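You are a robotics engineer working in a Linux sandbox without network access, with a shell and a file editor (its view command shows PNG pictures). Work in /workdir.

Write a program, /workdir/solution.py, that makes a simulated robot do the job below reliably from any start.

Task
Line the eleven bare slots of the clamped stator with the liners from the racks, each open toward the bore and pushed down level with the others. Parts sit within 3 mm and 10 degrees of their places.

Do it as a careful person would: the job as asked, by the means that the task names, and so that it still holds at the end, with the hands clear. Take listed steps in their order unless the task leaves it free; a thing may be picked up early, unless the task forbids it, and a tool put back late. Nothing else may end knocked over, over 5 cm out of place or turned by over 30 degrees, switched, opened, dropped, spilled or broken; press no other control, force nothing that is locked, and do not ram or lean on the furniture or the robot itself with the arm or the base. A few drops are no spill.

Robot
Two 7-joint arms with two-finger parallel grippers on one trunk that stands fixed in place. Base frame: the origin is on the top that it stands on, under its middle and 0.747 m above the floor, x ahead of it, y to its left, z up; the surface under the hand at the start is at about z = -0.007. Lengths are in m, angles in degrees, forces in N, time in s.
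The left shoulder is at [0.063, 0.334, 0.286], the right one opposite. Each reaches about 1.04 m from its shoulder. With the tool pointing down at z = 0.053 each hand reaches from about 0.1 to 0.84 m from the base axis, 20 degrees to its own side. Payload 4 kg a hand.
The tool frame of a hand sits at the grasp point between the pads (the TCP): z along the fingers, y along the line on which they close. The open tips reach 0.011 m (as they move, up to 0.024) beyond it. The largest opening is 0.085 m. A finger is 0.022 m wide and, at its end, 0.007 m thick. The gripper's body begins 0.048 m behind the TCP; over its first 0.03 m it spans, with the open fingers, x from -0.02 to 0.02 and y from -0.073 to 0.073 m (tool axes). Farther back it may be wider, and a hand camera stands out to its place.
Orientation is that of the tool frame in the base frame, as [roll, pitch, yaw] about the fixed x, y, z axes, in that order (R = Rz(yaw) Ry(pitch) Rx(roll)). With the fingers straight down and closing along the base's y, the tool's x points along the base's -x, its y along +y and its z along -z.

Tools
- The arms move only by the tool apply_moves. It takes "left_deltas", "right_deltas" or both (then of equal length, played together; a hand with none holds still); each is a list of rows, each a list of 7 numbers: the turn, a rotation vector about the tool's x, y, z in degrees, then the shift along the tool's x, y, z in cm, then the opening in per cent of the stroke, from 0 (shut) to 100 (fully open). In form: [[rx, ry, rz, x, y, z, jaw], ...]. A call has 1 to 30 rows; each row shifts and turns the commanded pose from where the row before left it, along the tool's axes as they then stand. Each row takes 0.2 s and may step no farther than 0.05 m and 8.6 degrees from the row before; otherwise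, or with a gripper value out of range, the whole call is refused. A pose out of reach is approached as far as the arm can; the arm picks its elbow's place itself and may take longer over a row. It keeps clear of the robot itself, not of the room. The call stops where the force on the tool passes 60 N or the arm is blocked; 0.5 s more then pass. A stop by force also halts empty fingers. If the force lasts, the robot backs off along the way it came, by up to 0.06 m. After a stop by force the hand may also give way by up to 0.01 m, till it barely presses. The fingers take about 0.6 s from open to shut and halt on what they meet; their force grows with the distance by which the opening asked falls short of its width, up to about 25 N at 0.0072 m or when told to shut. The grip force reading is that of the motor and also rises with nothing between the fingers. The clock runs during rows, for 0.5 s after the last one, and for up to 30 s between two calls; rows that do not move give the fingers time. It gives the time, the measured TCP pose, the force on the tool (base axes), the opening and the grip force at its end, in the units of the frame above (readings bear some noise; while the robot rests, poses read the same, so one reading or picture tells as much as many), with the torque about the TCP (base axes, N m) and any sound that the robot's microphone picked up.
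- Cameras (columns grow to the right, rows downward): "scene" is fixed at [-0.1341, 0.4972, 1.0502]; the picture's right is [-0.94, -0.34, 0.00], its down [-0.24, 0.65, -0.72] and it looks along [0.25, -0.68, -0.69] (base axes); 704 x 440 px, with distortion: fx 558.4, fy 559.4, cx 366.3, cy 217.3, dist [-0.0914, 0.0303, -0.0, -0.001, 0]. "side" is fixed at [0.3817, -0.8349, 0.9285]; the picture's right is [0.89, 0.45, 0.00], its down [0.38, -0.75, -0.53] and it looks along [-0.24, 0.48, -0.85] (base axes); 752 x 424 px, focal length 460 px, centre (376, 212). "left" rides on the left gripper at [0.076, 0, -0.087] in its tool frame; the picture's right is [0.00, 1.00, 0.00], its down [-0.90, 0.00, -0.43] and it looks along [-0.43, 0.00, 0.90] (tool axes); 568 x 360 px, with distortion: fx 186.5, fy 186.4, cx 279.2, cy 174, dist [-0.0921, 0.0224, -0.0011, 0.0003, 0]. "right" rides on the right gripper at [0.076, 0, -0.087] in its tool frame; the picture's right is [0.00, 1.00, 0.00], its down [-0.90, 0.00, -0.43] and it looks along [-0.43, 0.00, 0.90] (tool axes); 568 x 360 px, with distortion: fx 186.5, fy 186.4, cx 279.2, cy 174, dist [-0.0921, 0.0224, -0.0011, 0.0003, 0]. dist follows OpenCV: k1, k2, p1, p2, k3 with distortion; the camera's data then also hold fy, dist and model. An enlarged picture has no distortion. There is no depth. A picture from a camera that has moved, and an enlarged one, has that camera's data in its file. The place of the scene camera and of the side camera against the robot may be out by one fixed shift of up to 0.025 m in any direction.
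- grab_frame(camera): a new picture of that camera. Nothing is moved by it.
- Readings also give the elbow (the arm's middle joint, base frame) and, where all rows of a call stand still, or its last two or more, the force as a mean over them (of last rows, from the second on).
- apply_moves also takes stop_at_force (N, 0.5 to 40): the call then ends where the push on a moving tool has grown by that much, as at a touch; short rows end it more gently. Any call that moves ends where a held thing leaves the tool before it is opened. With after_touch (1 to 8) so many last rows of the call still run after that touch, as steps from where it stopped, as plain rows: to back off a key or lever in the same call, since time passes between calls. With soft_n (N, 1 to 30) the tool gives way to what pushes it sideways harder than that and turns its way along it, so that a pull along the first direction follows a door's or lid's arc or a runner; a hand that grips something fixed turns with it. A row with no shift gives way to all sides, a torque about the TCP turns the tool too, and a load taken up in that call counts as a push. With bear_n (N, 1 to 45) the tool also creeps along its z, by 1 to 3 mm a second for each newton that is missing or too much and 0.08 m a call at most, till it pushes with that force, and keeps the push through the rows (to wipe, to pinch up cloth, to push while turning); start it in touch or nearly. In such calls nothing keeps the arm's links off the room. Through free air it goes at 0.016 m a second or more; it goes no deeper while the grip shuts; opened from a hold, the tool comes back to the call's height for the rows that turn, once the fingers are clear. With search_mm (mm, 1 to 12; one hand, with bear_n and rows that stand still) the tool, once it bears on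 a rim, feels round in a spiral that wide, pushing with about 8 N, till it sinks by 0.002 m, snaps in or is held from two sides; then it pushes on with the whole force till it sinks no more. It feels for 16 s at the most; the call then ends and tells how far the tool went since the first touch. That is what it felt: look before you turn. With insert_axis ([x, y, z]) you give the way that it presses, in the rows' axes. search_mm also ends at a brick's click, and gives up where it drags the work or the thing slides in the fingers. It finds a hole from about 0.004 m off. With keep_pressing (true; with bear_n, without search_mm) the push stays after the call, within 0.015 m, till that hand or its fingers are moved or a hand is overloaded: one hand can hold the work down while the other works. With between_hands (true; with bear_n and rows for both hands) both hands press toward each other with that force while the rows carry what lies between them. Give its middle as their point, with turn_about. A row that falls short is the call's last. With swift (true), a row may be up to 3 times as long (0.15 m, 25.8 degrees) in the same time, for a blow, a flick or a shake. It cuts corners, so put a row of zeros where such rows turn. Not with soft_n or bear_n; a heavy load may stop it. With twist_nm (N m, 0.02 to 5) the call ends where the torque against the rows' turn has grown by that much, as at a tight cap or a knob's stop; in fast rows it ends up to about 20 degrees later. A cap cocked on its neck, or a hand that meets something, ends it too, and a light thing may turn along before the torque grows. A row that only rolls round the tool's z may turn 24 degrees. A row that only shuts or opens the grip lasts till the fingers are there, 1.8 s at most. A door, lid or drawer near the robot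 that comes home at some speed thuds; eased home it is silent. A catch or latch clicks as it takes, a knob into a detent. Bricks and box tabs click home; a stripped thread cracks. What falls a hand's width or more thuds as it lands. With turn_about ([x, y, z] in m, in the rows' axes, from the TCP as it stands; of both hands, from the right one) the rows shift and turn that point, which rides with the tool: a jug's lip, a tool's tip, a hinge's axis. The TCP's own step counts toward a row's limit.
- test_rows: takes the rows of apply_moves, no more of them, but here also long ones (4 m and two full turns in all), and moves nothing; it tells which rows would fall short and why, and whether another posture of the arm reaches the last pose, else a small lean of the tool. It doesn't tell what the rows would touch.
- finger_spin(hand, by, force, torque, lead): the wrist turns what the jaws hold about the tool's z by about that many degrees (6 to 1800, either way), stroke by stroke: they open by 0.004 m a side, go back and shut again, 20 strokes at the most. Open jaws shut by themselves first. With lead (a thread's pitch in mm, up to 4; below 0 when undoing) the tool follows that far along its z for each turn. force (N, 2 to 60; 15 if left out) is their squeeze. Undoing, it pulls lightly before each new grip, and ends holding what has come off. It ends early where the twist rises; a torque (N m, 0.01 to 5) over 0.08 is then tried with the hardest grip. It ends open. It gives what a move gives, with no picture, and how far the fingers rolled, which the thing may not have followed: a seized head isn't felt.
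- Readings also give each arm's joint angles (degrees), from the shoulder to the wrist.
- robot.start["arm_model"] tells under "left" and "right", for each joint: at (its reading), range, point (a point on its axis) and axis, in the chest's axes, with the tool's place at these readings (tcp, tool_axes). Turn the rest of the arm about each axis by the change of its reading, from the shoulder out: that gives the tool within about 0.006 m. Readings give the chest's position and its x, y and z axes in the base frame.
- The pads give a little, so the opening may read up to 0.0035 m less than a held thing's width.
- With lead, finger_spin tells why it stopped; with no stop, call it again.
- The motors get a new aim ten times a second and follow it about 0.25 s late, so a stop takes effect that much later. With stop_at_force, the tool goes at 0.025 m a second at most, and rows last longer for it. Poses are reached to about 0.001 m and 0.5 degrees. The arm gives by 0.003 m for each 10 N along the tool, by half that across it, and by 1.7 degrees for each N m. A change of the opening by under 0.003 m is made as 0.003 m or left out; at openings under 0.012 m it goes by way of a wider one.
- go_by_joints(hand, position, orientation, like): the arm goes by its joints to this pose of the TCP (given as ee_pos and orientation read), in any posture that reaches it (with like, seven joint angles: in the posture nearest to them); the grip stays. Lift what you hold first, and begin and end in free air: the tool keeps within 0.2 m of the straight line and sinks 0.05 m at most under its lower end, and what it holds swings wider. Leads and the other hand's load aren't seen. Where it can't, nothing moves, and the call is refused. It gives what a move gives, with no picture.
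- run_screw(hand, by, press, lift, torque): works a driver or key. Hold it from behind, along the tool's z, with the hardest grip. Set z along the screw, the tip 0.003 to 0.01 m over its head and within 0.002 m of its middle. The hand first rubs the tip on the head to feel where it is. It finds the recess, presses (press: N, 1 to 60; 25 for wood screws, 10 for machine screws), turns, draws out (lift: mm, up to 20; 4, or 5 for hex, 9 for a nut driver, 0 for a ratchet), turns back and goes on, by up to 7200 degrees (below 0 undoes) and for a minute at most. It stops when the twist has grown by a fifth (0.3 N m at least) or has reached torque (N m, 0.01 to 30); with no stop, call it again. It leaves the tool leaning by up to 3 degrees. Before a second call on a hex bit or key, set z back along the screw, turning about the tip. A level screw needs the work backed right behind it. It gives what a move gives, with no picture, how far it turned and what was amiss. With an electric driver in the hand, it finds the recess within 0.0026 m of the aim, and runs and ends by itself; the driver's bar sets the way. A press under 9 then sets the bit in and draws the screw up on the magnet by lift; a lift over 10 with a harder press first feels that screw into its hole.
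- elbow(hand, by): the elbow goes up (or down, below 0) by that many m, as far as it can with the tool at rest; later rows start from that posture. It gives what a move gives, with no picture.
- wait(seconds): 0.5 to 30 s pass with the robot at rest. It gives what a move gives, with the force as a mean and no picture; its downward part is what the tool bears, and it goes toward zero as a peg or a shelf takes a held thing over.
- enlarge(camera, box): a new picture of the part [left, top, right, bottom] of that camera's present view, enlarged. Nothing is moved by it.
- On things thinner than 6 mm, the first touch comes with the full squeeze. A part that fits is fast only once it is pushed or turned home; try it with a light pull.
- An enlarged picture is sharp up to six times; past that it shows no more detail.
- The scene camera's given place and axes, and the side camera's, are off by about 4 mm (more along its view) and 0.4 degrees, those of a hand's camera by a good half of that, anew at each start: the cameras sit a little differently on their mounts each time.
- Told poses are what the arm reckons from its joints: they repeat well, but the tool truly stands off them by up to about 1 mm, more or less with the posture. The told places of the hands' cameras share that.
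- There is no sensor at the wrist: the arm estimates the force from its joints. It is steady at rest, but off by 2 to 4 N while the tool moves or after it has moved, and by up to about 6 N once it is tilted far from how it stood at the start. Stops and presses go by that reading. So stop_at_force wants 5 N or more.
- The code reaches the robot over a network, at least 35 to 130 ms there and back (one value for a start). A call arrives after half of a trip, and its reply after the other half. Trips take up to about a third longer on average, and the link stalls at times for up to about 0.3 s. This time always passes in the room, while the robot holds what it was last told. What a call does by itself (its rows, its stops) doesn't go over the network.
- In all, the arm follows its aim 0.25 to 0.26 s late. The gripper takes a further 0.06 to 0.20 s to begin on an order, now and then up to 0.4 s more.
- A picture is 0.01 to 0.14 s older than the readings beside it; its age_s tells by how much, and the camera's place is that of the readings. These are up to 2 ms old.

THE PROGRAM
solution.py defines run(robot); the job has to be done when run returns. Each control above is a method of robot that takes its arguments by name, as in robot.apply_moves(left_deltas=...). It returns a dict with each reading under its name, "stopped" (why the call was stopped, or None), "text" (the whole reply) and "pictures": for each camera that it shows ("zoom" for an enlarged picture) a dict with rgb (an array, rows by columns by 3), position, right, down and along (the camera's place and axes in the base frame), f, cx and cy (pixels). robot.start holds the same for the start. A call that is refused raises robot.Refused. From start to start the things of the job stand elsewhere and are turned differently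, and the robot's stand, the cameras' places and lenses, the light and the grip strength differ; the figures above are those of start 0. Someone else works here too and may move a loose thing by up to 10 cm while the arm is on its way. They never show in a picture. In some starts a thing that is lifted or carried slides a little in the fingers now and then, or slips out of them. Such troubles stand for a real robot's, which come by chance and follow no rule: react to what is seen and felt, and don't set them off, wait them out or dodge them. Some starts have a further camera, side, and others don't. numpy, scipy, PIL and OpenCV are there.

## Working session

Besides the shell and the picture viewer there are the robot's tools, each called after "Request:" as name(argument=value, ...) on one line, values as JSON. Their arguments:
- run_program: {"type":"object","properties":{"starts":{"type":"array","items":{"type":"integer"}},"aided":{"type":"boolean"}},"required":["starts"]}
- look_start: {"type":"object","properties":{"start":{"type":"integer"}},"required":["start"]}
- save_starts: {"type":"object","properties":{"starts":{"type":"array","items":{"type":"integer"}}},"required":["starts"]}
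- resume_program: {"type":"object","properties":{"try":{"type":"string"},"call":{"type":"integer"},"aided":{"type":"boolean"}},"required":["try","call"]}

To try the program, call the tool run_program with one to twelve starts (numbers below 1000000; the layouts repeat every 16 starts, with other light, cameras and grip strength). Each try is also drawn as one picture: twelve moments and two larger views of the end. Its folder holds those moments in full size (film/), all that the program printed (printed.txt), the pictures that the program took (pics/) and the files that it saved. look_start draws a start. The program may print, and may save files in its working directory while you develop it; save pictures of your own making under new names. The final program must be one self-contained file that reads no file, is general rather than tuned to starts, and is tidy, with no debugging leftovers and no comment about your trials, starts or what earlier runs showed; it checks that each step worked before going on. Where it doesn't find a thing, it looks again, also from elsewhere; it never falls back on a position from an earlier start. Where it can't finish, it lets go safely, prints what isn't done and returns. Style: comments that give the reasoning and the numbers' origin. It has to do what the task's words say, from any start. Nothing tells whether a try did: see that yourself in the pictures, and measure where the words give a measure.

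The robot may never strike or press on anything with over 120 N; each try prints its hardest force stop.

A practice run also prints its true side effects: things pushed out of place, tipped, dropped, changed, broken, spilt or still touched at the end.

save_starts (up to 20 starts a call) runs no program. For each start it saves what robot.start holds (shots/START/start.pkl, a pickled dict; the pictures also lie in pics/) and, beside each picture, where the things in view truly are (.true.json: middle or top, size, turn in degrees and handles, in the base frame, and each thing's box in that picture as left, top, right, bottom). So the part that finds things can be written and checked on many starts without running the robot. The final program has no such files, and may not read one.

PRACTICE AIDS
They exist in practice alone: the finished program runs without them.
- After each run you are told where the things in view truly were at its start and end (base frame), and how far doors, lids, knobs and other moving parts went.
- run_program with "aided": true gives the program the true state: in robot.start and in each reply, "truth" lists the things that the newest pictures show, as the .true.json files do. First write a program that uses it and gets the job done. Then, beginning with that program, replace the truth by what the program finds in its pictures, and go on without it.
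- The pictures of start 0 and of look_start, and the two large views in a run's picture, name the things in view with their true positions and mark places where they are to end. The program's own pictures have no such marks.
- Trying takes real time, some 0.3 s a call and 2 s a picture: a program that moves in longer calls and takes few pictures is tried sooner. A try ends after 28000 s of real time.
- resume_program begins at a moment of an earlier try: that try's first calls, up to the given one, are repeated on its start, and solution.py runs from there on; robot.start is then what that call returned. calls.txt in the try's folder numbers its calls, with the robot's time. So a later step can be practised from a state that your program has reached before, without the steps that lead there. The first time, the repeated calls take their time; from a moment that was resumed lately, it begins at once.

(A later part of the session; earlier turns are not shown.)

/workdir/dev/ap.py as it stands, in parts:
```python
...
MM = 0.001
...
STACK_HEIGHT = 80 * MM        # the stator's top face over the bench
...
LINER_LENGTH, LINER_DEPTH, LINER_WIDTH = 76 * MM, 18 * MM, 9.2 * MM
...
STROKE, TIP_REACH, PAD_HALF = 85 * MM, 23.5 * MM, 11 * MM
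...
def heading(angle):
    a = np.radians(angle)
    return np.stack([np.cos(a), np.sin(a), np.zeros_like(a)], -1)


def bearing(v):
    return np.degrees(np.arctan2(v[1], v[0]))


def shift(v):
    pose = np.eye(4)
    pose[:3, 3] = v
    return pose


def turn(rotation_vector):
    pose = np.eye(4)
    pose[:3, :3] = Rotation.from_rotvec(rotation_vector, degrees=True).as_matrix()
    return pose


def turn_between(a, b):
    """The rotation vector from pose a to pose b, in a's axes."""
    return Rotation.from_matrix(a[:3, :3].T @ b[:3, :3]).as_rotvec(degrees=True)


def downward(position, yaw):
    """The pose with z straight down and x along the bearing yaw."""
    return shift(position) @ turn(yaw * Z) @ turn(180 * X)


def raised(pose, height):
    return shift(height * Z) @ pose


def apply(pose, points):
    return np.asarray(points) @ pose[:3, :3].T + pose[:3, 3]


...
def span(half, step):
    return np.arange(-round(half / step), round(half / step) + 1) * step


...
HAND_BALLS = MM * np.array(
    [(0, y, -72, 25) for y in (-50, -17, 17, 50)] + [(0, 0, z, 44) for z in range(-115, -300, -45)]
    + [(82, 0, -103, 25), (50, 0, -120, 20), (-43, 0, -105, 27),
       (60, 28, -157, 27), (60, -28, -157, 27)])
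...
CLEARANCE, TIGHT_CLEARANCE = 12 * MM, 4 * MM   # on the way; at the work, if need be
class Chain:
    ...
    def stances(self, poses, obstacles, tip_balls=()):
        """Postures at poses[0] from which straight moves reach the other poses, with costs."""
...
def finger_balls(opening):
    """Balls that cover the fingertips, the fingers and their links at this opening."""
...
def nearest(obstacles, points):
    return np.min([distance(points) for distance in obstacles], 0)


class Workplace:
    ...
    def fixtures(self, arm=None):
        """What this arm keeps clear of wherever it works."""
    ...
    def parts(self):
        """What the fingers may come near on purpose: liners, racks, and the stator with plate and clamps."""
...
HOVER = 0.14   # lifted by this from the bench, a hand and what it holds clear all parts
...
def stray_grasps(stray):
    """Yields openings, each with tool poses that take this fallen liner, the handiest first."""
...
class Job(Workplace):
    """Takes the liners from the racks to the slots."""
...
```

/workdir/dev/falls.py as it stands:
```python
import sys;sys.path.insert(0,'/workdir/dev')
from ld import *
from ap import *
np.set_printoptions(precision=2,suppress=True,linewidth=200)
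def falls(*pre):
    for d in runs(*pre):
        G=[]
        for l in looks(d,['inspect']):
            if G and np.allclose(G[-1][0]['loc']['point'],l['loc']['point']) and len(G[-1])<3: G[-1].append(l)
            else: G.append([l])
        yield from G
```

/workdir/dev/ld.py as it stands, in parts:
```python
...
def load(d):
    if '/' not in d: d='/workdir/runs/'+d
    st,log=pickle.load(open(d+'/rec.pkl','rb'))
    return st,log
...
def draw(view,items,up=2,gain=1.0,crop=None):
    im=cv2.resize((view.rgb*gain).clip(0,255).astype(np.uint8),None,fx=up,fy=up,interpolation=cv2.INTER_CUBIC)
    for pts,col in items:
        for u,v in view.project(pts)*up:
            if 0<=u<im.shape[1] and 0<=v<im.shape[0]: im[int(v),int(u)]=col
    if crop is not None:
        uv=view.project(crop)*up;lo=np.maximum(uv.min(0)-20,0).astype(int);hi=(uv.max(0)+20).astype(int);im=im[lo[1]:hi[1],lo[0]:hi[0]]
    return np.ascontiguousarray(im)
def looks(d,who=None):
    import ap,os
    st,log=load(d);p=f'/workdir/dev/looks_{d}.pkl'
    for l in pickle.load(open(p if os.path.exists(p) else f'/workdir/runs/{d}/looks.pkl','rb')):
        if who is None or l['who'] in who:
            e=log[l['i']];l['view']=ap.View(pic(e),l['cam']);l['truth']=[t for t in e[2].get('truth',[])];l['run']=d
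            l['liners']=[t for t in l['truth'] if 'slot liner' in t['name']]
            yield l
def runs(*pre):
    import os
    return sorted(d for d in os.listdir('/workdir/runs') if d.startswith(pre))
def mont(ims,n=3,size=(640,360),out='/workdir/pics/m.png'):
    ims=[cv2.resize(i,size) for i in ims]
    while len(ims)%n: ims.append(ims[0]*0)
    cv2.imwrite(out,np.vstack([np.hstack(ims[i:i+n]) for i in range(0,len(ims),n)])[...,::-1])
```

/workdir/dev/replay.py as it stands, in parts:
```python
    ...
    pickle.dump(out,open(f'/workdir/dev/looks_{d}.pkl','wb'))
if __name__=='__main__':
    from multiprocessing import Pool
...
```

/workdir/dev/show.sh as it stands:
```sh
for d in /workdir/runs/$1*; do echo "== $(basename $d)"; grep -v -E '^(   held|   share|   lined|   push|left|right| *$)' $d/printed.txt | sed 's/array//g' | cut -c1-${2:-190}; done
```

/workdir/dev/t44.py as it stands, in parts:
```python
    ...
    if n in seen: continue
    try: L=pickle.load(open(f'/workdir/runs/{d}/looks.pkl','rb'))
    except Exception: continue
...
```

Request:
run_program(starts=[8,17,3,12], aided=true)

```text
start 8: the program ran to its end; ended at 985 s after 538 calls; force stops 0; side effects: none; picture: runs/018_start8/film.png
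truly, at the start (base frame, m): short slot liner middle [0.073, -0.058, 0.046], turned -31.0 degrees; short slot liner middle [0.1, -0.075, 0.046], turned -31.0 degrees; short slot liner middle [0.127, -0.091, 0.046], turned -31.0 degrees; short slot liner middle [0.155, -0.107, 0.046], turned -31.0 degrees; short slot liner middle [0.182, -0.124, 0.046], turned -31.0 degrees; short slot liner middle [0.21, -0.14, 0.046], turned -31.0 degrees; short slot liner middle [0.492, -0.441, 0.046], turned -82.0 degrees; short slot liner middle [0.496, -0.472, 0.046], turned -82.0 degrees; short slot liner middle [0.5, -0.504, 0.046], turned -82.0 degrees; short slot liner middle [0.505, -0.536, 0.046], turned -82.0 degrees; short slot liner middle [0.509, -0.567, 0.046], turned -82.0 degrees; lining leaflet middle [0.588, -0.165, 0.132], turned -51.0 degrees; short liner rack middle [0.5, -0.504, 0.015], turned -82.0 degrees
truly, at the end (base frame, m): short slot liner middle [0.312, -0.244, 0.05], turned 10.0 degrees; short slot liner middle [0.369, -0.335, 0.05], turned 52.0 degrees; short slot liner middle [0.326, -0.245, 0.05], turned -7.0 degrees; short slot liner middle [0.341, -0.247, 0.05], turned -22.0 degrees; short slot liner middle [0.355, -0.254, 0.05], turned -33.0 degrees; short slot liner middle [0.297, -0.249, 0.05], turned 25.0 degrees; short slot liner middle [0.365, -0.264, 0.05], turned -50.0 degrees; short slot liner middle [0.374, -0.277, 0.05], turned -65.0 degrees; short slot liner middle [0.378, -0.292, 0.05], turned -79.0 degrees; short slot liner middle [0.378, -0.306, 0.05], turned -96.0 degrees; short slot liner middle [0.376, -0.321, 0.05], turned 68.0 degrees; yellow capacitor middle [-0.021, 0.208, 0.038], turned -50.0 degrees; white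 spinner nut middle [-0.053, 0.246, 0.021], turned -50.0 degrees; long brass nut middle [0.018, 0.24, 0.018], turned -50.0 degrees; long brass nut middle [-0.014, 0.278, 0.018], turned -50.0 degrees

start 17: the program ran to its end; ended at 1296 s after 678 calls; force stops 0; side effects: none; picture: runs/018_start17/film.png
truly, at the start (base frame, m): short slot liner middle [0.195, 0.431, 0.039], turned -77.0 degrees; short slot liner middle [0.203, 0.4, 0.039], turned -77.0 degrees; short slot liner middle [0.21, 0.368, 0.039], turned -77.0 degrees; short slot liner middle [0.218, 0.337, 0.039], turned -77.0 degrees; short slot liner middle [0.225, 0.306, 0.039], turned -77.0 degrees; short slot liner middle [0.232, 0.275, 0.039], turned -77.0 degrees; short slot liner middle [0.257, -0.12, 0.039], turned -104.0 degrees; short slot liner middle [0.249, -0.151, 0.039], turned -104.0 degrees; short slot liner middle [0.241, -0.182, 0.039], turned -104.0 degrees; short slot liner middle [0.233, -0.213, 0.039], turned -104.0 degrees; short slot liner middle [0.225, -0.244, 0.039], turned -104.0 degrees; lining leaflet middle [0.485, 0.135, 0.126], turned -82.0 degrees; short liner rack middle [0.241, -0.182, 0.008], turned -104.0 degrees; long liner rack middle [0.214, 0.353, 0.008], turned -77.0 degrees; yellow capacitor middle [0.345, 0.713, 0.031], turned -96.0 degrees; long brass nut middle [0.395, 0.707, 0.011], turned -96.0 degrees
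truly, at the end (base frame, m): short slot liner middle [0.25, 0.16, 0.043], turned 144.0 degrees; short slot liner middle [0.268, 0.136, 0.043], turned -66.0 degrees; short slot liner middle [0.26, 0.149, 0.043], turned -53.0 degrees; short slot liner middle [0.236, 0.166, 0.043], turned -20.0 degrees; short slot liner middle [0.262, 0.079, 0.043], turned -123.0 degrees; short slot liner middle [0.272, 0.107, 0.043], turned -96.0 degrees; short slot liner middle [0.272, 0.122, 0.043], turned -81.0 degrees; short slot liner middle [0.269, 0.092, 0.043], turned -111.0 degrees; short slot liner middle [0.251, 0.069, 0.043], turned -140.0 degrees; short slot liner middle [0.238, 0.06, 0.043], turned -156.0 degrees; short slot liner middle [0.224, 0.056, 0.043], turned -172.0 degrees

start 3: the program ran to its end; ended at 1266 s after 670 calls; force stops 0; side effects: none; picture: runs/018_start3/film.png
truly, at the start (base frame, m): short slot liner middle [0.241, -0.018, 0.037], turned -55.0 degrees; short slot liner middle [0.259, -0.044, 0.037], turned -55.0 degrees; short slot liner middle [0.278, -0.071, 0.037], turned -55.0 degrees; short slot liner middle [0.296, -0.097, 0.037], turned -55.0 degrees; short slot liner middle [0.315, -0.123, 0.037], turned -55.0 degrees; short slot liner middle [0.333, -0.149, 0.037], turned -55.0 degrees; short slot liner middle [0.29, -0.546, 0.037], turned -65.0 degrees; short slot liner middle [0.304, -0.575, 0.037], turned -65.0 degrees; short slot liner middle [0.317, -0.604, 0.037], turned -65.0 degrees; short slot liner middle [0.33, -0.633, 0.037], turned -65.0 degrees; short slot liner middle [0.344, -0.662, 0.037], turned -65.0 degrees; short liner rack middle [0.317, -0.604, 0.006], turned -65.0 degrees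; lining leaflet middle [0.529, -0.285, 0.124], turned -93.0 degrees; long liner rack middle [0.287, -0.084, 0.006], turned -55.0 degrees
truly, at the end (base frame, m): short slot liner middle [0.326, -0.314, 0.041], turned -45.0 degrees; short slot liner middle [0.301, -0.299, 0.041], turned 165.0 degrees; short slot liner middle [0.336, -0.326, 0.041], turned -62.0 degrees; short slot liner middle [0.341, -0.34, 0.041], turned -75.0 degrees; short slot liner middle [0.315, -0.305, 0.041], turned 150.0 degrees; short slot liner middle [0.343, -0.355, 0.041], turned -90.0 degrees; short slot liner middle [0.341, -0.37, 0.041], turned -105.0 degrees; short slot liner middle [0.3, -0.41, 0.041], turned -167.0 degrees; short slot liner middle [0.335, -0.384, 0.041], turned -120.0 degrees; short slot liner middle [0.326, -0.396, 0.041], turned -134.0 degrees; short slot liner middle [0.314, -0.405, 0.041], turned -151.0 degrees

start 12: the program ran to its end; ended at 1594 s after 888 calls; force stops 0; side effects: none; picture: runs/018_start12/film.png
truly, at the start (base frame, m): short slot liner middle [0.226, 0.222, 0.039], turned -86.0 degrees; short slot liner middle [0.228, 0.19, 0.039], turned -86.0 degrees; short slot liner middle [0.23, 0.158, 0.039], turned -86.0 degrees; short slot liner middle [0.232, 0.126, 0.039], turned -86.0 degrees; short slot liner middle [0.234, 0.094, 0.039], turned -86.0 degrees; short slot liner middle [0.236, 0.062, 0.039], turned -86.0 degrees; short slot liner middle [0.269, -0.294, 0.039], turned -77.0 degrees; short slot liner middle [0.276, -0.325, 0.039], turned -77.0 degrees; short slot liner middle [0.283, -0.356, 0.039], turned -77.0 degrees; short slot liner middle [0.291, -0.387, 0.039], turned -77.0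 degrees; short slot liner middle [0.298, -0.419, 0.039], turned -77.0 degrees; lining leaflet middle [0.511, -0.149, 0.126], turned -76.0 degrees; short liner rack middle [0.283, -0.356, 0.008], turned -77.0 degrees
truly, at the end (base frame, m): short slot liner middle [0.282, -0.033, 0.043], turned -14.0 degrees; short slot liner middle [0.296, -0.039, 0.043], turned -28.0 degrees; short slot liner middle [0.318, -0.059, 0.043], turned -59.0 degrees; short slot liner middle [0.324, -0.072, 0.043], turned -73.0 degrees; short slot liner middle [0.308, -0.047, 0.043], turned 137.0 degrees; short slot liner middle [0.327, -0.087, 0.043], turned -89.0 degrees; short slot liner middle [0.325, -0.102, 0.043], turned -104.0 degrees; short slot liner middle [0.286, -0.145, 0.043], turned -164.0 degrees; short slot liner middle [0.311, -0.17, 0.014], turned -88.0 degrees; short slot liner middle [0.311, -0.128, 0.043], turned -136.0 degrees; short slot liner middle [0.299, -0.138, 0.043], turned -148.0 degrees; lining leaflet middle [0.511, -0.149, 0.126], turned -76.0 degrees; yellow capacitor middle [0.314, 0.523, 0.031], turned -88.0 degrees
```

```bash
cd /workdir; dev/show.sh 018 120 | grep -v -E 'slid|stray [0-9]+ [0-9] 0\.[012]|put_down|take_up' | head -170
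```

```text
== 018_start12
   !! 0 1.5 move<lift<sight_stator<find_stator None [-1.1, 0.8, 1.0] 0.0852 [ -0.7   0.3 -17.7] 
   !! 58 101.2 move<travel<line_slots<work None [-1.2, 0.5, -0.4] 0.016 [-0.2 -0.2  0.1] thud
Setback: practice drop.
  stray 80 3 0.81 [302.95  97.1   -0.38] tilt 90.0 (([ 0.05, -1.1 , -2.62]), 90)
  stray 86 3 0.9 [303.27  97.04   0.05] tilt 90.0 (([-0.27, -1.04, -3.05]), 90)
  took 94 left 0.0164 45.0 [-0.7   0.    0.71]
  put 99 45.0 [0.14 0.4  0.04]
   !! 179 325.5 move<travel<line_slots<work None [0.4, 1.4, -0.1] 0.016 [-0.8  0.3 -0.5] thud
Setback: practice drop.
  stray 204 3 0.38 [ 326.88 -165.79   40.62] tilt 24.2 (([-15.88,  -4.21, -26.62]), 90)
  stray 210 3 0.34 [ 336.38 -171.09   39.03] tilt 28.3 (([-25.38,   1.09, -25.03]), 90)
  stray 216 3 0.48 [ 310.91 -171.06   16.76] tilt 90.0 (([ 0.09,  1.06, -2.76]), 90)
  stray 222 3 0.44 [ 309.59 -171.56   18.78] tilt 82.1 (([ 1.41,  1.56, -4.78]), 90)
Setback: the fingers cannot get round a fallen liner.
   !! 326 562.9 move<travel<line_slots<work None [-1.0, 0.2, 0.9] 0.016 [-0.2 -0.1 -0.3] thud
Setback: practice drop.
  stray 355 3 0.73 [461.4  261.63   1.49] tilt 90.0 (([ 1.6 , -0.63,  0.51]), 90)
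  stray 361 3 0.87 [461.79 261.75   1.89] tilt 90.0 (([ 1.21, -0.75,  0.11]), 90)
  took 371 right 0.0092 45.0 [-0.7   0.    0.71]
  put 377 45.0 [0.14 0.28 0.04]
  stray 398 3 0.3 [243.22 -22.78  90.04] tilt 82.3 (([ 74.78, -36.22, -47.04]), 0)
  stray 423 3 0.47 [ 310.15 -171.08   17.49] tilt 90.0 (([ 0.85,  1.08, -3.49]), 90)
  stray 429 3 0.43 [ 309.62 -171.64   19.07] tilt 81.2 (([ 1.38,  1.64, -5.07]), 90)
Setback: the fingers cannot get round a fallen liner.
  stray 586 3 0.47 [ 310.49 -170.62   16.25] tilt 90.0 (([ 0.51,  0.62, -2.25]), 90)
  stray 592 3 0.43 [ 309.67 -171.82   19.34] tilt 82.9 (([ 1.33,  1.82, -5.34]), 90)
Setback: the fingers cannot get round a fallen liner.
  stray 651 3 0.31 [245.39 -21.37  92.27] tilt 81.8 (([ 36.61, -11.63, -49.27]), 0)
  stray 676 3 0.49 [ 309.73 -171.23   16.72] tilt 90.0 (([ 1.27,  1.23, -2.72]), 90)
  stray 682 3 0.44 [ 309.6  -171.76   19.55] tilt 80.8 (([ 1.4 ,  1.76, -5.55]), 90)
Setback: the fingers cannot get round a fallen liner.
  stray 766 3 0.48 [ 310.81 -171.03   16.92] tilt 90.0 (([ 0.19,  1.03, -2.92]), 90)
  stray 772 3 0.42 [ 310.69 -170.85   17.25] tilt 90.0 (([ 0.31,  0.85, -3.25]), 90)
  stray 793 3 0.37 [ 106.04 -385.94   27.36] tilt 28.4 (([204.96, 215.94, -13.36]), 90)
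  stray 797 2 0.4 [ 112.32 -383.53   25.96] tilt 23.2 (([198.68, 213.53, -11.96]), 90)
Setback: a missing liner is not to be seen.
  stray 833 3 0.32 [244.86 -21.58  79.96] tilt 12.3 (([ 37.14, -11.42, -36.96]), 0)
  stray 854 3 0.48 [ 309.33 -171.02   18.56] tilt 79.4 (([ 1.67,  1.02, -4.56]), 90)
  stray 860 3 0.45 [ 309.46 -169.85   18.86] tilt 80.4 (([ 1.54, -0.15, -4.86]), 90)
Setback: the fingers cannot get round a fallen liner.
Not done: 1 of the slots still without a liner that is level with the others.
== 018_start17
   !! 58 103.9 move<travel<line_slots<work None [1.5, 1.6, 0.4] 0.016 [ 0.1 -0.9 -0.5] thud
Setback: practice drop.
  stray 81 3 0.63 [331.16 256.03  -0.39] tilt 90.0 (([-0.16, -0.03,  2.39]), 90)
  stray 87 3 0.9 [332.45 256.84   0.15] tilt 90.0 (([-1.45, -0.84,  1.85]), 90)
  took 100 right 0.0093 30.0 [0.86 0.   0.5 ]
  put 105 30.0 [ 0.14 -0.36  0.01]
  stray 117 3 0.59 [ 319.69 -257.95   -0.54] tilt 90.0 (([ 0.31, -1.05,  2.54]), 90)
  stray 123 3 0.62 [ 319.36 -259.38    1.62] tilt 90.0 (([0.64, 0.38, 0.38]), 90)
  took 130 right 0.0093 45.0 [ 0.71 -0.    0.71]
  put 135 45.0 [ 0.14 -0.32  0.04]
   !! 214 392.2 move<lift<pick<g None [-0.5, 0.4, -0.1] 0.0067 [-0.3  0.4  0.7] thud
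   !! 215 392.9 take_posture<travel<travel<line_slots stopped (left hand): the held thing left the tool; the commanded [
Setback: a liner slipped out of the fingers.
  stray 243 3 0.61 [ 329.53 -229.77    4.49] tilt 90.0 (([ 0.47, -1.23, -2.49]), 90)
  stray 249 3 0.74 [ 330.12 -230.54    6.64] tilt 82.9 (([-0.12, -0.46, -4.64]), 90)
  took 257 right 0.0093 45.0 [-0.61 -0.    0.79]
  put 264 38.0 [0.1  0.4  0.04]
  stray 278 3 0.57 [362.25 454.43   1.35] tilt 90.0 (([-1.25, -2.43,  0.65]), 90)
  stray 284 3 0.62 [361.23 452.69   0.92] tilt 90.0 (([-0.23, -0.69,  1.08]), 90)
  took 291 left 0.0093 45.0 [-0.7  -0.    0.71]
Setback: a liner slipped out of the fingers.
   !! 372 695.4 move<travel<line_slots<work None [2.3, 1.9, 1.4] 0.016 [-0.2 -0.3  0.2] thud
Setback: practice drop.
  stray 395 3 0.74 [307.58 245.8   -0.46] tilt 90.0 (([-0.58,  0.2 , -2.54]), 90)
  stray 403 3 0.94 [306.77 247.19  -1.14] tilt 90.0 (([ 0.23, -1.19, -1.86]), 90)
  took 415 left 0.0163 30.0 [ 0.87 -0.    0.5 ]
  put 420 30.0 [0.1  0.44 0.01]
  stray 432 3 0.63 [360.39 537.5   13.56] tilt 63.9 (([ 0.61,  1.5 , -1.56]), 66)
  stray 438 3 0.76 [360.23 537.99  13.62] tilt 63.4 (([ 0.77,  1.01, -1.62]), 66)
  took 443 left 0.0166 45.0 [ 0.31 -0.    0.95]
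  put 448 18.0 [0.14 0.44 0.04]
  stray 456 3 0.62 [354.65 548.83   5.68] tilt 82.9 (([ 0.35,  0.17, -3.68]), 90)
  stray 462 3 0.71 [355.94 549.35   3.59] tilt 90.0 (([-0.94, -0.35, -1.59]), 90)
  took 472 left 0.0093 30.0 [-0.87 -0.    0.5 ]
  put 477 60.0 [0.06 0.44 0.04]
   !! 513 985.7 take_posture<travel<travel<line_slots stopped (left hand): the held thing left the tool; the commanded [
Setback: a liner slipped out of the fingers.
  stray 546 3 0.72 [347.89 161.19  -1.2 ] tilt 90.0 (([-0.89, -0.19, -1.8 ]), 90)
  stray 552 3 0.9 [347.22 161.59  -0.95] tilt 90.0 (([-0.22, -0.59, -2.05]), 90)
  took 566 left 0.0166 30.0 [0.86 0.   0.5 ]
  put 572 30.0 [0.14 0.4  0.01]
  stray 584 3 0.73 [395.6  495.21  -1.36] tilt 90.0 (([ 0.4 ,  0.79, -1.64]), 90)
  stray 590 3 0.93 [395.88 495.79  -0.69] tilt 90.0 (([ 0.12,  0.21, -2.31]), 90)
  took 597 left 0.0166 45.0 [ 0.71 -0.    0.71]
  put 602 45.0 [-0.1   0.44  0.04]
All slots are lined.
== 018_start3
   !! 56 98.0 move<travel<line_slots<work None [0.0, 0.3, -0.4] 0.0159 [ 0.2  0.2 -0.4] thud
Setback: practice drop.
  stray 78 3 0.57 [ 391.67 -177.42   -0.05] tilt 80.2 (([ 0.33, -0.58,  0.05]), 90)
  stray 84 3 0.65 [ 391.91 -178.89   -1.73] tilt 77.7 (([0.09, 0.89, 1.73]), 90)
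  took 96 left 0.0087 30.0 [ 0.95 -0.    0.3 ]
  put 101 18.0 [-0.1   0.2   0.01]
  stray 113 3 0.63 [ 190.13 -155.49   -0.45] tilt 90.0 (([0.87, 0.49, 0.45]), 90)
  stray 119 3 0.72 [ 189.98 -155.27    0.22] tilt 90.0 (([ 1.02,  0.27, -0.22]), 90)
  took 126 left 0.0093 45.0 [-0.71 -0.    0.71]
  put 132 45.0 [0.1  0.36 0.04]
   !! 213 383.7 move<travel<line_slots<work None [-0.1, -1.3, -0.7] 0.0159 [-0.2  0.1 -0. ] thud
Setback: practice drop.
  stray 237 3 0.89 [ 377.33 -489.37   -4.5 ] tilt 90.0 (([-0.33,  1.37, -0.5 ]), 90)
  stray 243 3 0.96 [ 377.63 -488.55   -4.4 ] tilt 90.0 (([-0.63,  0.55, -0.6 ]), 90)
  took 262 right 0.0168 15.0 [0.97 0.   0.26]
  put 267 15.0 [-0.1  -0.28  0.  ]
  stray 279 3 0.85 [ 185.82 -636.19   -1.91] tilt 90.0 (([-0.82,  1.19, -3.09]), 90)
  stray 285 3 0.95 [ 185.7  -636.16   -3.16] tilt 90.0 (([-0.7 ,  1.16, -1.84]), 90)
  took 291 right 0.0168 45.0 [-0.71  0.    0.7 ]
  put 296 45.0 [-0.18 -0.36  0.04]
   !! 373 689.9 move<travel<line_slots<work None [-0.1, 0.4, -0.8] 0.0159 [-0.  0.  0.] thud
Setback: practice drop.
  stray 403 3 0.87 [ 258.4  -517.18   -0.44] tilt 90.0 (([-1.4 ,  1.18, -4.56]), 90)
  stray 409 3 0.94 [ 257.25 -517.48   -1.12] tilt 90.0 (([-0.25,  1.48, -3.88]), 90)
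  took 427 right 0.0168 15.0 [-0.97 -0.    0.26]
  put 432 15.0 [-0.1  -0.28  0.01]
  stray 444 3 0.8 [ 186.45 -634.24   -1.28] tilt 90.0 (([ 0.55,  1.24, -3.72]), 90)
  stray 450 3 0.93 [ 186.63 -633.93   -3.02] tilt 90.0 (([ 0.37,  0.93, -1.98]), 90)
Setback: the fingers missed a fallen liner.
   !! 468 861.6 take_posture<travel<travel<line_slots stopped (right hand): the held thing left the tool; the commande [
Setback: a liner slipped out of the fingers.
  stray 492 3 0.54 [ 340.47 -254.18   15.32] tilt 90.0 (([ 1.53,  1.18, -3.32]), 90)
  stray 498 3 0.66 [ 340.5  -254.17   16.2 ] tilt 90.0 (([ 1.5 ,  1.17, -4.2 ]), 90)
  took 505 left 0.0093 45.0 [ 0.71 -0.    0.71]
  put 510 45.0 [-0.1   0.44  0.04]
  stray 518 3 0.3 [233.12 -13.86  65.25] tilt 53.7 (([  7.88,  -4.14, -28.25]), 0)
  stray 524 3 0.3 [226.78 -13.73  70.93] tilt 56.8 (([ 14.22,  -4.27, -33.93]), 0)
  stray 530 3 0.3 [252.92 -12.75  57.05] tilt 59.0 (([-11.92,  -5.25, -20.05]), 0)
  stray 551 3 0.91 [ 204.44 -580.33   -4.99] tilt 90.0 (([-0.44,  2.33, -0.01]), 90)
  stray 557 3 0.95 [ 204.48 -579.05   -4.36] tilt 90.0 (([-0.48,  1.05, -0.64]), 90)
  took 564 right 0.0171 45.0 [-0.71 -0.    0.71]
  put 569 45.0 [-0.18 -0.36  0.04]
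All slots are lined.
== 018_start8
   !! 56 103.2 move<travel<line_slots<work None [0.4, 1.1, 0.2] 0.0161 [ 0.   0.3 -0.8] thud
Setback: practice drop.
  stray 82 3 0.69 [ 249.53 -169.24   20.33] tilt 64.6 (([-0.53,  1.24, -1.33]), 67)
  stray 88 3 0.84 [ 248.96 -167.85   18.91] tilt 66.8 (([ 0.04, -0.15,  0.09]), 67)
  took 99 left 0.0173 30.0 [ 0.6 -0.   0.8]
  put 105 37.0 [0.14 0.4  0.04]
Setback: no free way for the left arm.
  put 168 20.0 [0.14 0.24 0.04]
   !! 200 376.3 move<travel<line_slots<work None [0.4, -1.7, 0.1] 0.0161 [ 0.2 -0.2  0.3] thud
Setback: practice drop.
  stray 230 3 0.77 [ 104.77 -161.06    5.77] tilt 90.0 (([ 0.23,  0.06, -1.77]), 90)
  stray 238 3 0.95 [ 105.21 -160.24    5.57] tilt 90.0 (([-0.21, -0.76, -1.57]), 90)
  took 250 right 0.0168 30.0 [-0.87  0.    0.5 ]
  put 257 60.0 [-0.26 -0.24  0.04]
Setback: practice drop.
Setback: a liner could not be picked where it was seen.
  stray 392 3 0.59 [ 536.57 -451.01   25.21] tilt 56.4 (([0.43, 0.01, 1.79]), 122)
  stray 398 3 0.62 [ 537.7  -450.77   26.48] tilt 57.9 (([-0.7 , -0.23,  0.52]), 122)
  took 405 right 0.0092 45.0 [ 0.23 -0.    0.97]
  put 410 13.0 [-0.18 -0.16  0.04]
All slots are lined.
```

```bash
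cd /workdir/dev && cat > t45.py <<'E'
from falls import *
ims=[]
for l in looks('018_start12',['find_stray']):
    if l['i'] in (212,214,216,218,220,222): ims.append(draw(l['view'],[],up=1,gain=1.5)); j=l['job']
mont(ims,3,(568,360))
print(apply(np.linalg.inv(j['bench']),[0.311,-0.17,0.014]))
st,log=load('018_start3')
for i in range(450,460):
    r=log[i][2]; t=min([t for t in r['truth'] if 'liner' in t['name']],key=lambda t:np.linalg.norm(np.array(t['centre'])-[.186,-.634,0]))
    print(i,log[i][0],r.get('right_ee_pos'),r.get('right_orientation'),r.get('right_grip_width'),r.get('right_wrist_force'),str(r['stopped'])[:30],t['centre'],t['yaw'])
E
python t45.py
```

```text
[ 0.04 -0.08  0.02]
450 enlarge None None None None None [0.187, -0.633, -0.005] -45.0
451 go_by_joints [0.1978, -0.6227, 0.1532] [-179.9, 45.0, -135.1] 0.0333 [-0.5, 1.0, -2.2] None [0.187, -0.633, -0.005] -45.0
452 apply_moves [0.1974, -0.6231, 0.0281] [-179.9, 45.0, -135.1] 0.0333 [0.2, -0.1, -1.0] None [0.204, -0.578, -0.005] -45.0
453 apply_moves [0.1978, -0.6231, 0.0241] [180.0, 45.0, -135.2] 0.0333 [0.7, 1.2, 0.4] stopped in row 6 (right hand): [0.204, -0.578, -0.005] -45.0
454 apply_moves [0.1974, -0.6231, 0.0251] [-179.9, 44.9, -135.1] 0.0333 [0.7, -0.1, -1.4] None [0.204, -0.578, -0.005] -45.0
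455 apply_moves [0.1974, -0.6231, 0.0251] [-179.9, 44.9, -135.1] 0.0144 [0.7, 0.0, -1.5] None [0.204, -0.578, -0.005] -45.0
456 apply_moves [0.1974, -0.6231, 0.0251] [-179.9, 44.9, -135.1] 0.0045 [0.7, 0.0, -1.5] None [0.204, -0.578, -0.005] -45.0
457 apply_moves [0.1974, -0.6231, 0.025] [-179.9, 44.9, -135.1] 0.0315 [0.7, -0.1, -1.5] None [0.204, -0.578, -0.005] -45.0
458 apply_moves [0.1974, -0.6231, 0.025] [-179.9, 44.9, -135.1] 0.0315 [0.7, 0.0, -1.5] None [0.204, -0.578, -0.005] -45.0
459 apply_moves [0.197, -0.6231, 0.1999] [-179.9, 44.8, -135.1] 0.0315 [-0.5, 0.5, -2.1] None [0.204, -0.578, -0.005] -45.0
```

View /workdir/pics/m.png

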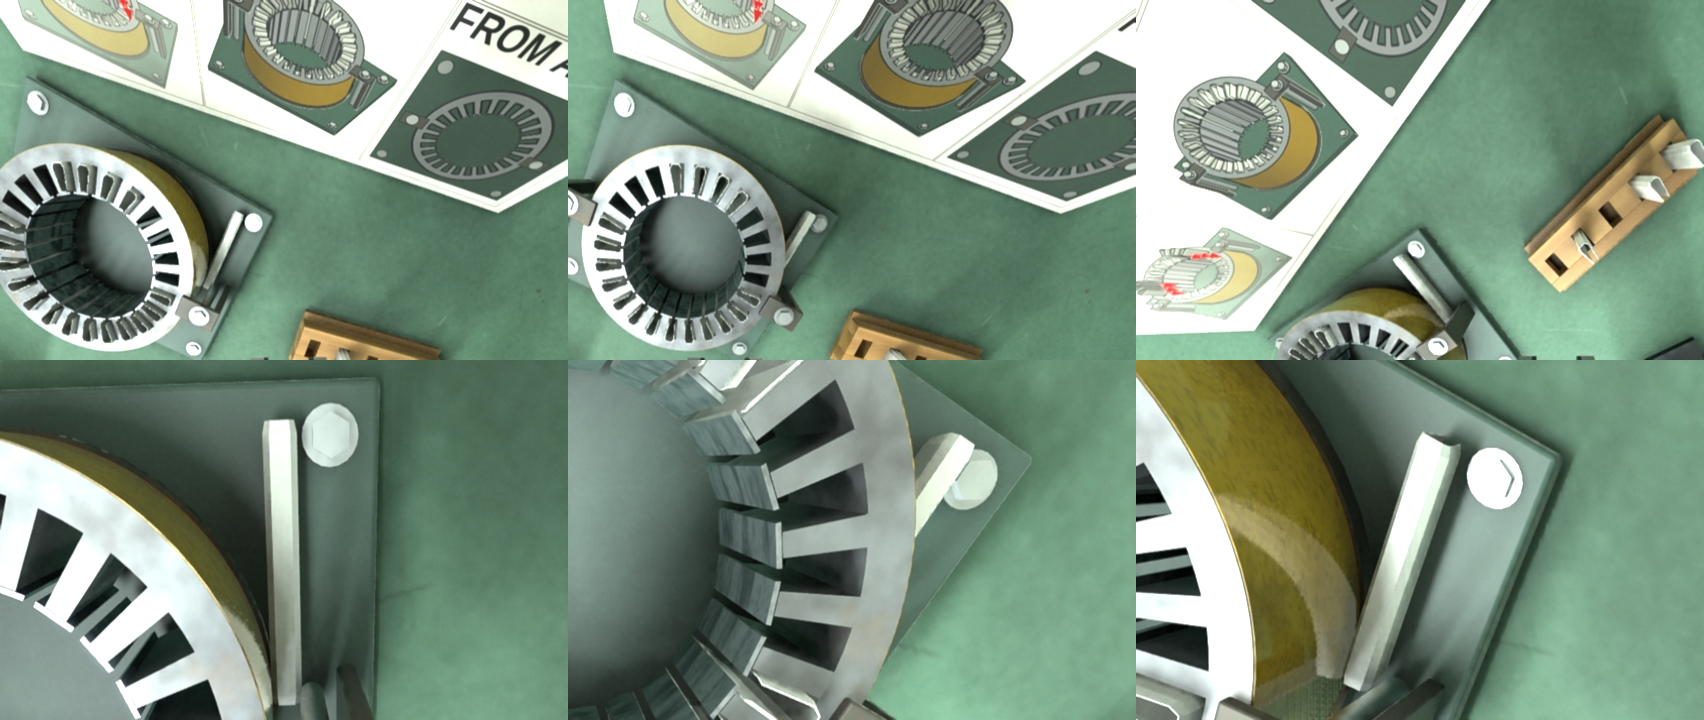

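```bash
cd /workdir/dev && cat > t46.py <<'E'
from falls import *
import types,time
def mk(d):
    st,log=load(d); L=pickle.load(open(f'/workdir/runs/{d}/looks.pkl','rb'))
    job=Job(types.SimpleNamespace(start=st)); j=[l['job'] for l in L if len(l['job'].get('liners',[]))>=10][0]
    vars(job).update(j); return job
def feasible(job,poses,opening):
    for arm in job.arms:
        obs=job.fixtures(arm)+job.parts(); balls=np.vstack([HAND_BALLS,*finger_balls(opening)])
        for p in poses:
            if (nearest(obs,apply(raised(p,9*MM),balls[:,:3]))-balls[:,3]).min()<TIGHT_CLEARANCE: continue
            way=[raised(p,h) for h in np.linspace(HOVER,9*MM,3)]
            if len(arm.chain.stances(way,obs,finger_balls(opening))[0]): return True
def extra(stray,offs,skews,rolls,leans=(45,30,15,0)):
    yaw=bearing(stray[:3,2]); width=np.abs(heading(yaw+90)@stray[:3,:2])@(LINER_DEPTH,LINER_WIDTH)
    for skew in skews:
        yield width/np.cos(np.radians(skew))+8*MM+22*MM*np.tan(np.radians(abs(skew))),[downward(apply(stray,o*MM*Z),yaw+f+skew)@turn(r*X)@turn(t*Y)@shift((np.sign(t)*PAD_HALF/2,0,6*MM-TIP_REACH)) for o in offs for f in (0,180) for r in rolls for l in leans for t in {l,-l}]
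def kinds(job,s):
    if any(feasible(job,p,o) for o,p in stray_grasps(s)): return 'ok'
    return ''.join(n for n,a in (('e',((-36,36),(0,),(0,))),('s',((-36,-18,0,18,36),(-30,30),(0,))),('r',((-36,-18,0,18,36),(0,),(-15,15))),('R',((-36,-18,0,18,36),(0,),(-30,30)))) if any(feasible(job,p,o) for o,p in extra(s,*a))) or '-'
if __name__=='__main__':
  job=mk('018_start12')
  s=job.bench@shift((.04,-.083,.021))@turn(90*Y); print(kinds(job,s))
  rng=np.random.default_rng(0)
  import collections
  for d in runs('018'):
    job=mk(d); C=collections.Counter(); t=time.time()
    while sum(C.values())<40:
        p=np.r_[rng.normal(0.03,.07),rng.uniform(-.3,.3),0]; side=rng.random()<.5
        s=job.bench@shift(p+(4.5 if side else 9)*MM*Z)@turn(rng.uniform(0,360)*Z)@turn(90*Y)@turn(90*side*Z)
        if abs(p[0])<.095 and abs(p[1])<.11: s=raised(s,.012)
        if np.linalg.norm(p)<.08 or nearest(job.parts()+job.fixtures(),apply(s,span(36*MM,6*MM)[:,None]*Z)).min()<4*MM: continue
        C[kinds(job,s)]+=1
    print(d,C,time.time()-t)
E
timeout 550 python t46.py
```

```text
esrR
018_start12 Counter({'ok': 37, 'srR': 1, 'esrR': 1, '-': 1}) 2.448632001876831
018_start17 Counter({'ok': 35, '-': 2, 'R': 2, 'rR': 1}) 4.085217237472534
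018_start3 Counter({'ok': 32, '-': 5, 'es': 2, 'esrR': 1}) 5.509080171585083
018_start8 Counter({'ok': 37, 's': 2, '-': 1}) 3.1276333332061768
```

```bash
cd /workdir/dev && cat > t47.py <<'E'
from t46 import *
import collections
rng=np.random.default_rng(0)
for d in runs('018')+['014_start21','014_start23','014_start27']:
    try: job=mk(d)
    except Exception as e: continue
    if job.racks and not isinstance(job.racks[0],tuple): job.racks=[(r,.176) for r in job.racks]
    job.bench=raised(job.stator,-STACK_HEIGHT)
    C=collections.Counter(); t=time.time(); B=np.linalg.inv(job.bench)
    print(d,'leaflet',(B@job.leaflet)[:2,3],turn_between(job.bench,job.leaflet)[2].round())
    while sum(C.values())<60:
        p=np.r_[rng.normal(0.03,.07),rng.uniform(-.3,.3),0]; side=rng.random()<.5; yaw=rng.uniform(0,180)
        s=job.bench@shift(p+(4.5 if side else 9)*MM*Z)@turn(yaw*Z)@turn(90*Y)@turn(90*side*Z)
        if abs(p[0])<.095 and abs(p[1])<.11: s=raised(s,.012)
        if np.linalg.norm(p)<.08 or nearest(job.parts()+job.fixtures(),apply(s,span(36*MM,6*MM)[:,None]*Z)).min()<(9 if side else 4.5)*MM: continue
        k='ok' if any(feasible(job,p,o) for o,p in stray_grasps(s)) else 'x' if any(feasible(job,p,o) for o,p in extra(s,(-36,-18,0,18,36),(0,-30,30),(0,-20,20))) else 'X' if any(feasible(job,p,o) for o,p in extra(s,(-36,-18,0,18,36),(0,-45,45),(0,-10,10,-30,30),(60,45,30,15,0))) else '-'
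        C[k]+=1
        if k in '-X': print('  ',k,p[:2]*1e3,round(yaw),side)
    print(C,time.time()-t)
E
timeout 550 python t47.py
```

```text
018_start12 leaflet [ 0.14 -0.09] 12.0
   X [ 36.06 -93.42] 57 False
   - [ -33.58 -275.5 ] 99 False
Counter({'ok': 55, 'x': 3, 'X': 1, '-': 1}) 6.05509614944458
018_start17 leaflet [0.17 0.03] 14.0
   - [-60.43  63.63] 58 False
   - [  15.63 -280.08] 83 False
Counter({'ok': 55, 'x': 3, '-': 2}) 6.8079423904418945
018_start3 leaflet [0.15 0.08] -3.0
Counter({'ok': 56, 'x': 4}) 3.8377788066864014
018_start8 leaflet [ 0.2  -0.06] -1.0
   X [ 46.52 -83.47] 60 False
Counter({'ok': 59, 'X': 1}) 3.5208425521850586
014_start21 leaflet [0.17 0.1 ] 12.0
Counter({'ok': 55, 'x': 5}) 3.2243876457214355
014_start23 leaflet [0.13 0.06] 3.0
   X [-35.9   93.12] 46 False
   X [31.93 99.45] 136 False
Counter({'ok': 46, 'x': 12, 'X': 2}) 7.9193174839019775
014_start27 leaflet [ 0.17 -0.04] 11.0
   X [ 54.96 -78.37] 53 False
   - [73.93 39.04] 123 False
Counter({'ok': 54, 'x': 4, 'X': 1, '-': 1}) 5.960134983062744
```

```bash
cd /workdir/dev && cat > t45.py <<'E'
from falls import *
ims=[]
def grid(j): return [(apply(j['bench'],np.array([(x,y,0) for x in np.arange(-.3,.3,.0005) for y in (-.5,-.4,-.3,.3,.4,.5)]+[(0,y,0) for y in np.arange(-.5,.5,.0005)])),(255,0,0))]
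for l in looks('018_start17',['find_stray']):
    if l['i'] in (428,434): ims.append(draw(l['view'],grid(l['job']),up=1,gain=1.3))
for d in runs('018'):
    l=[l for l in looks(d,['find_rack'])][1]; ims.append(draw(l['view'],grid(l['job']),up=1,gain=1.3))
mont(ims,3,(568,360))
E
python t45.py
```

```text
(no output)
```

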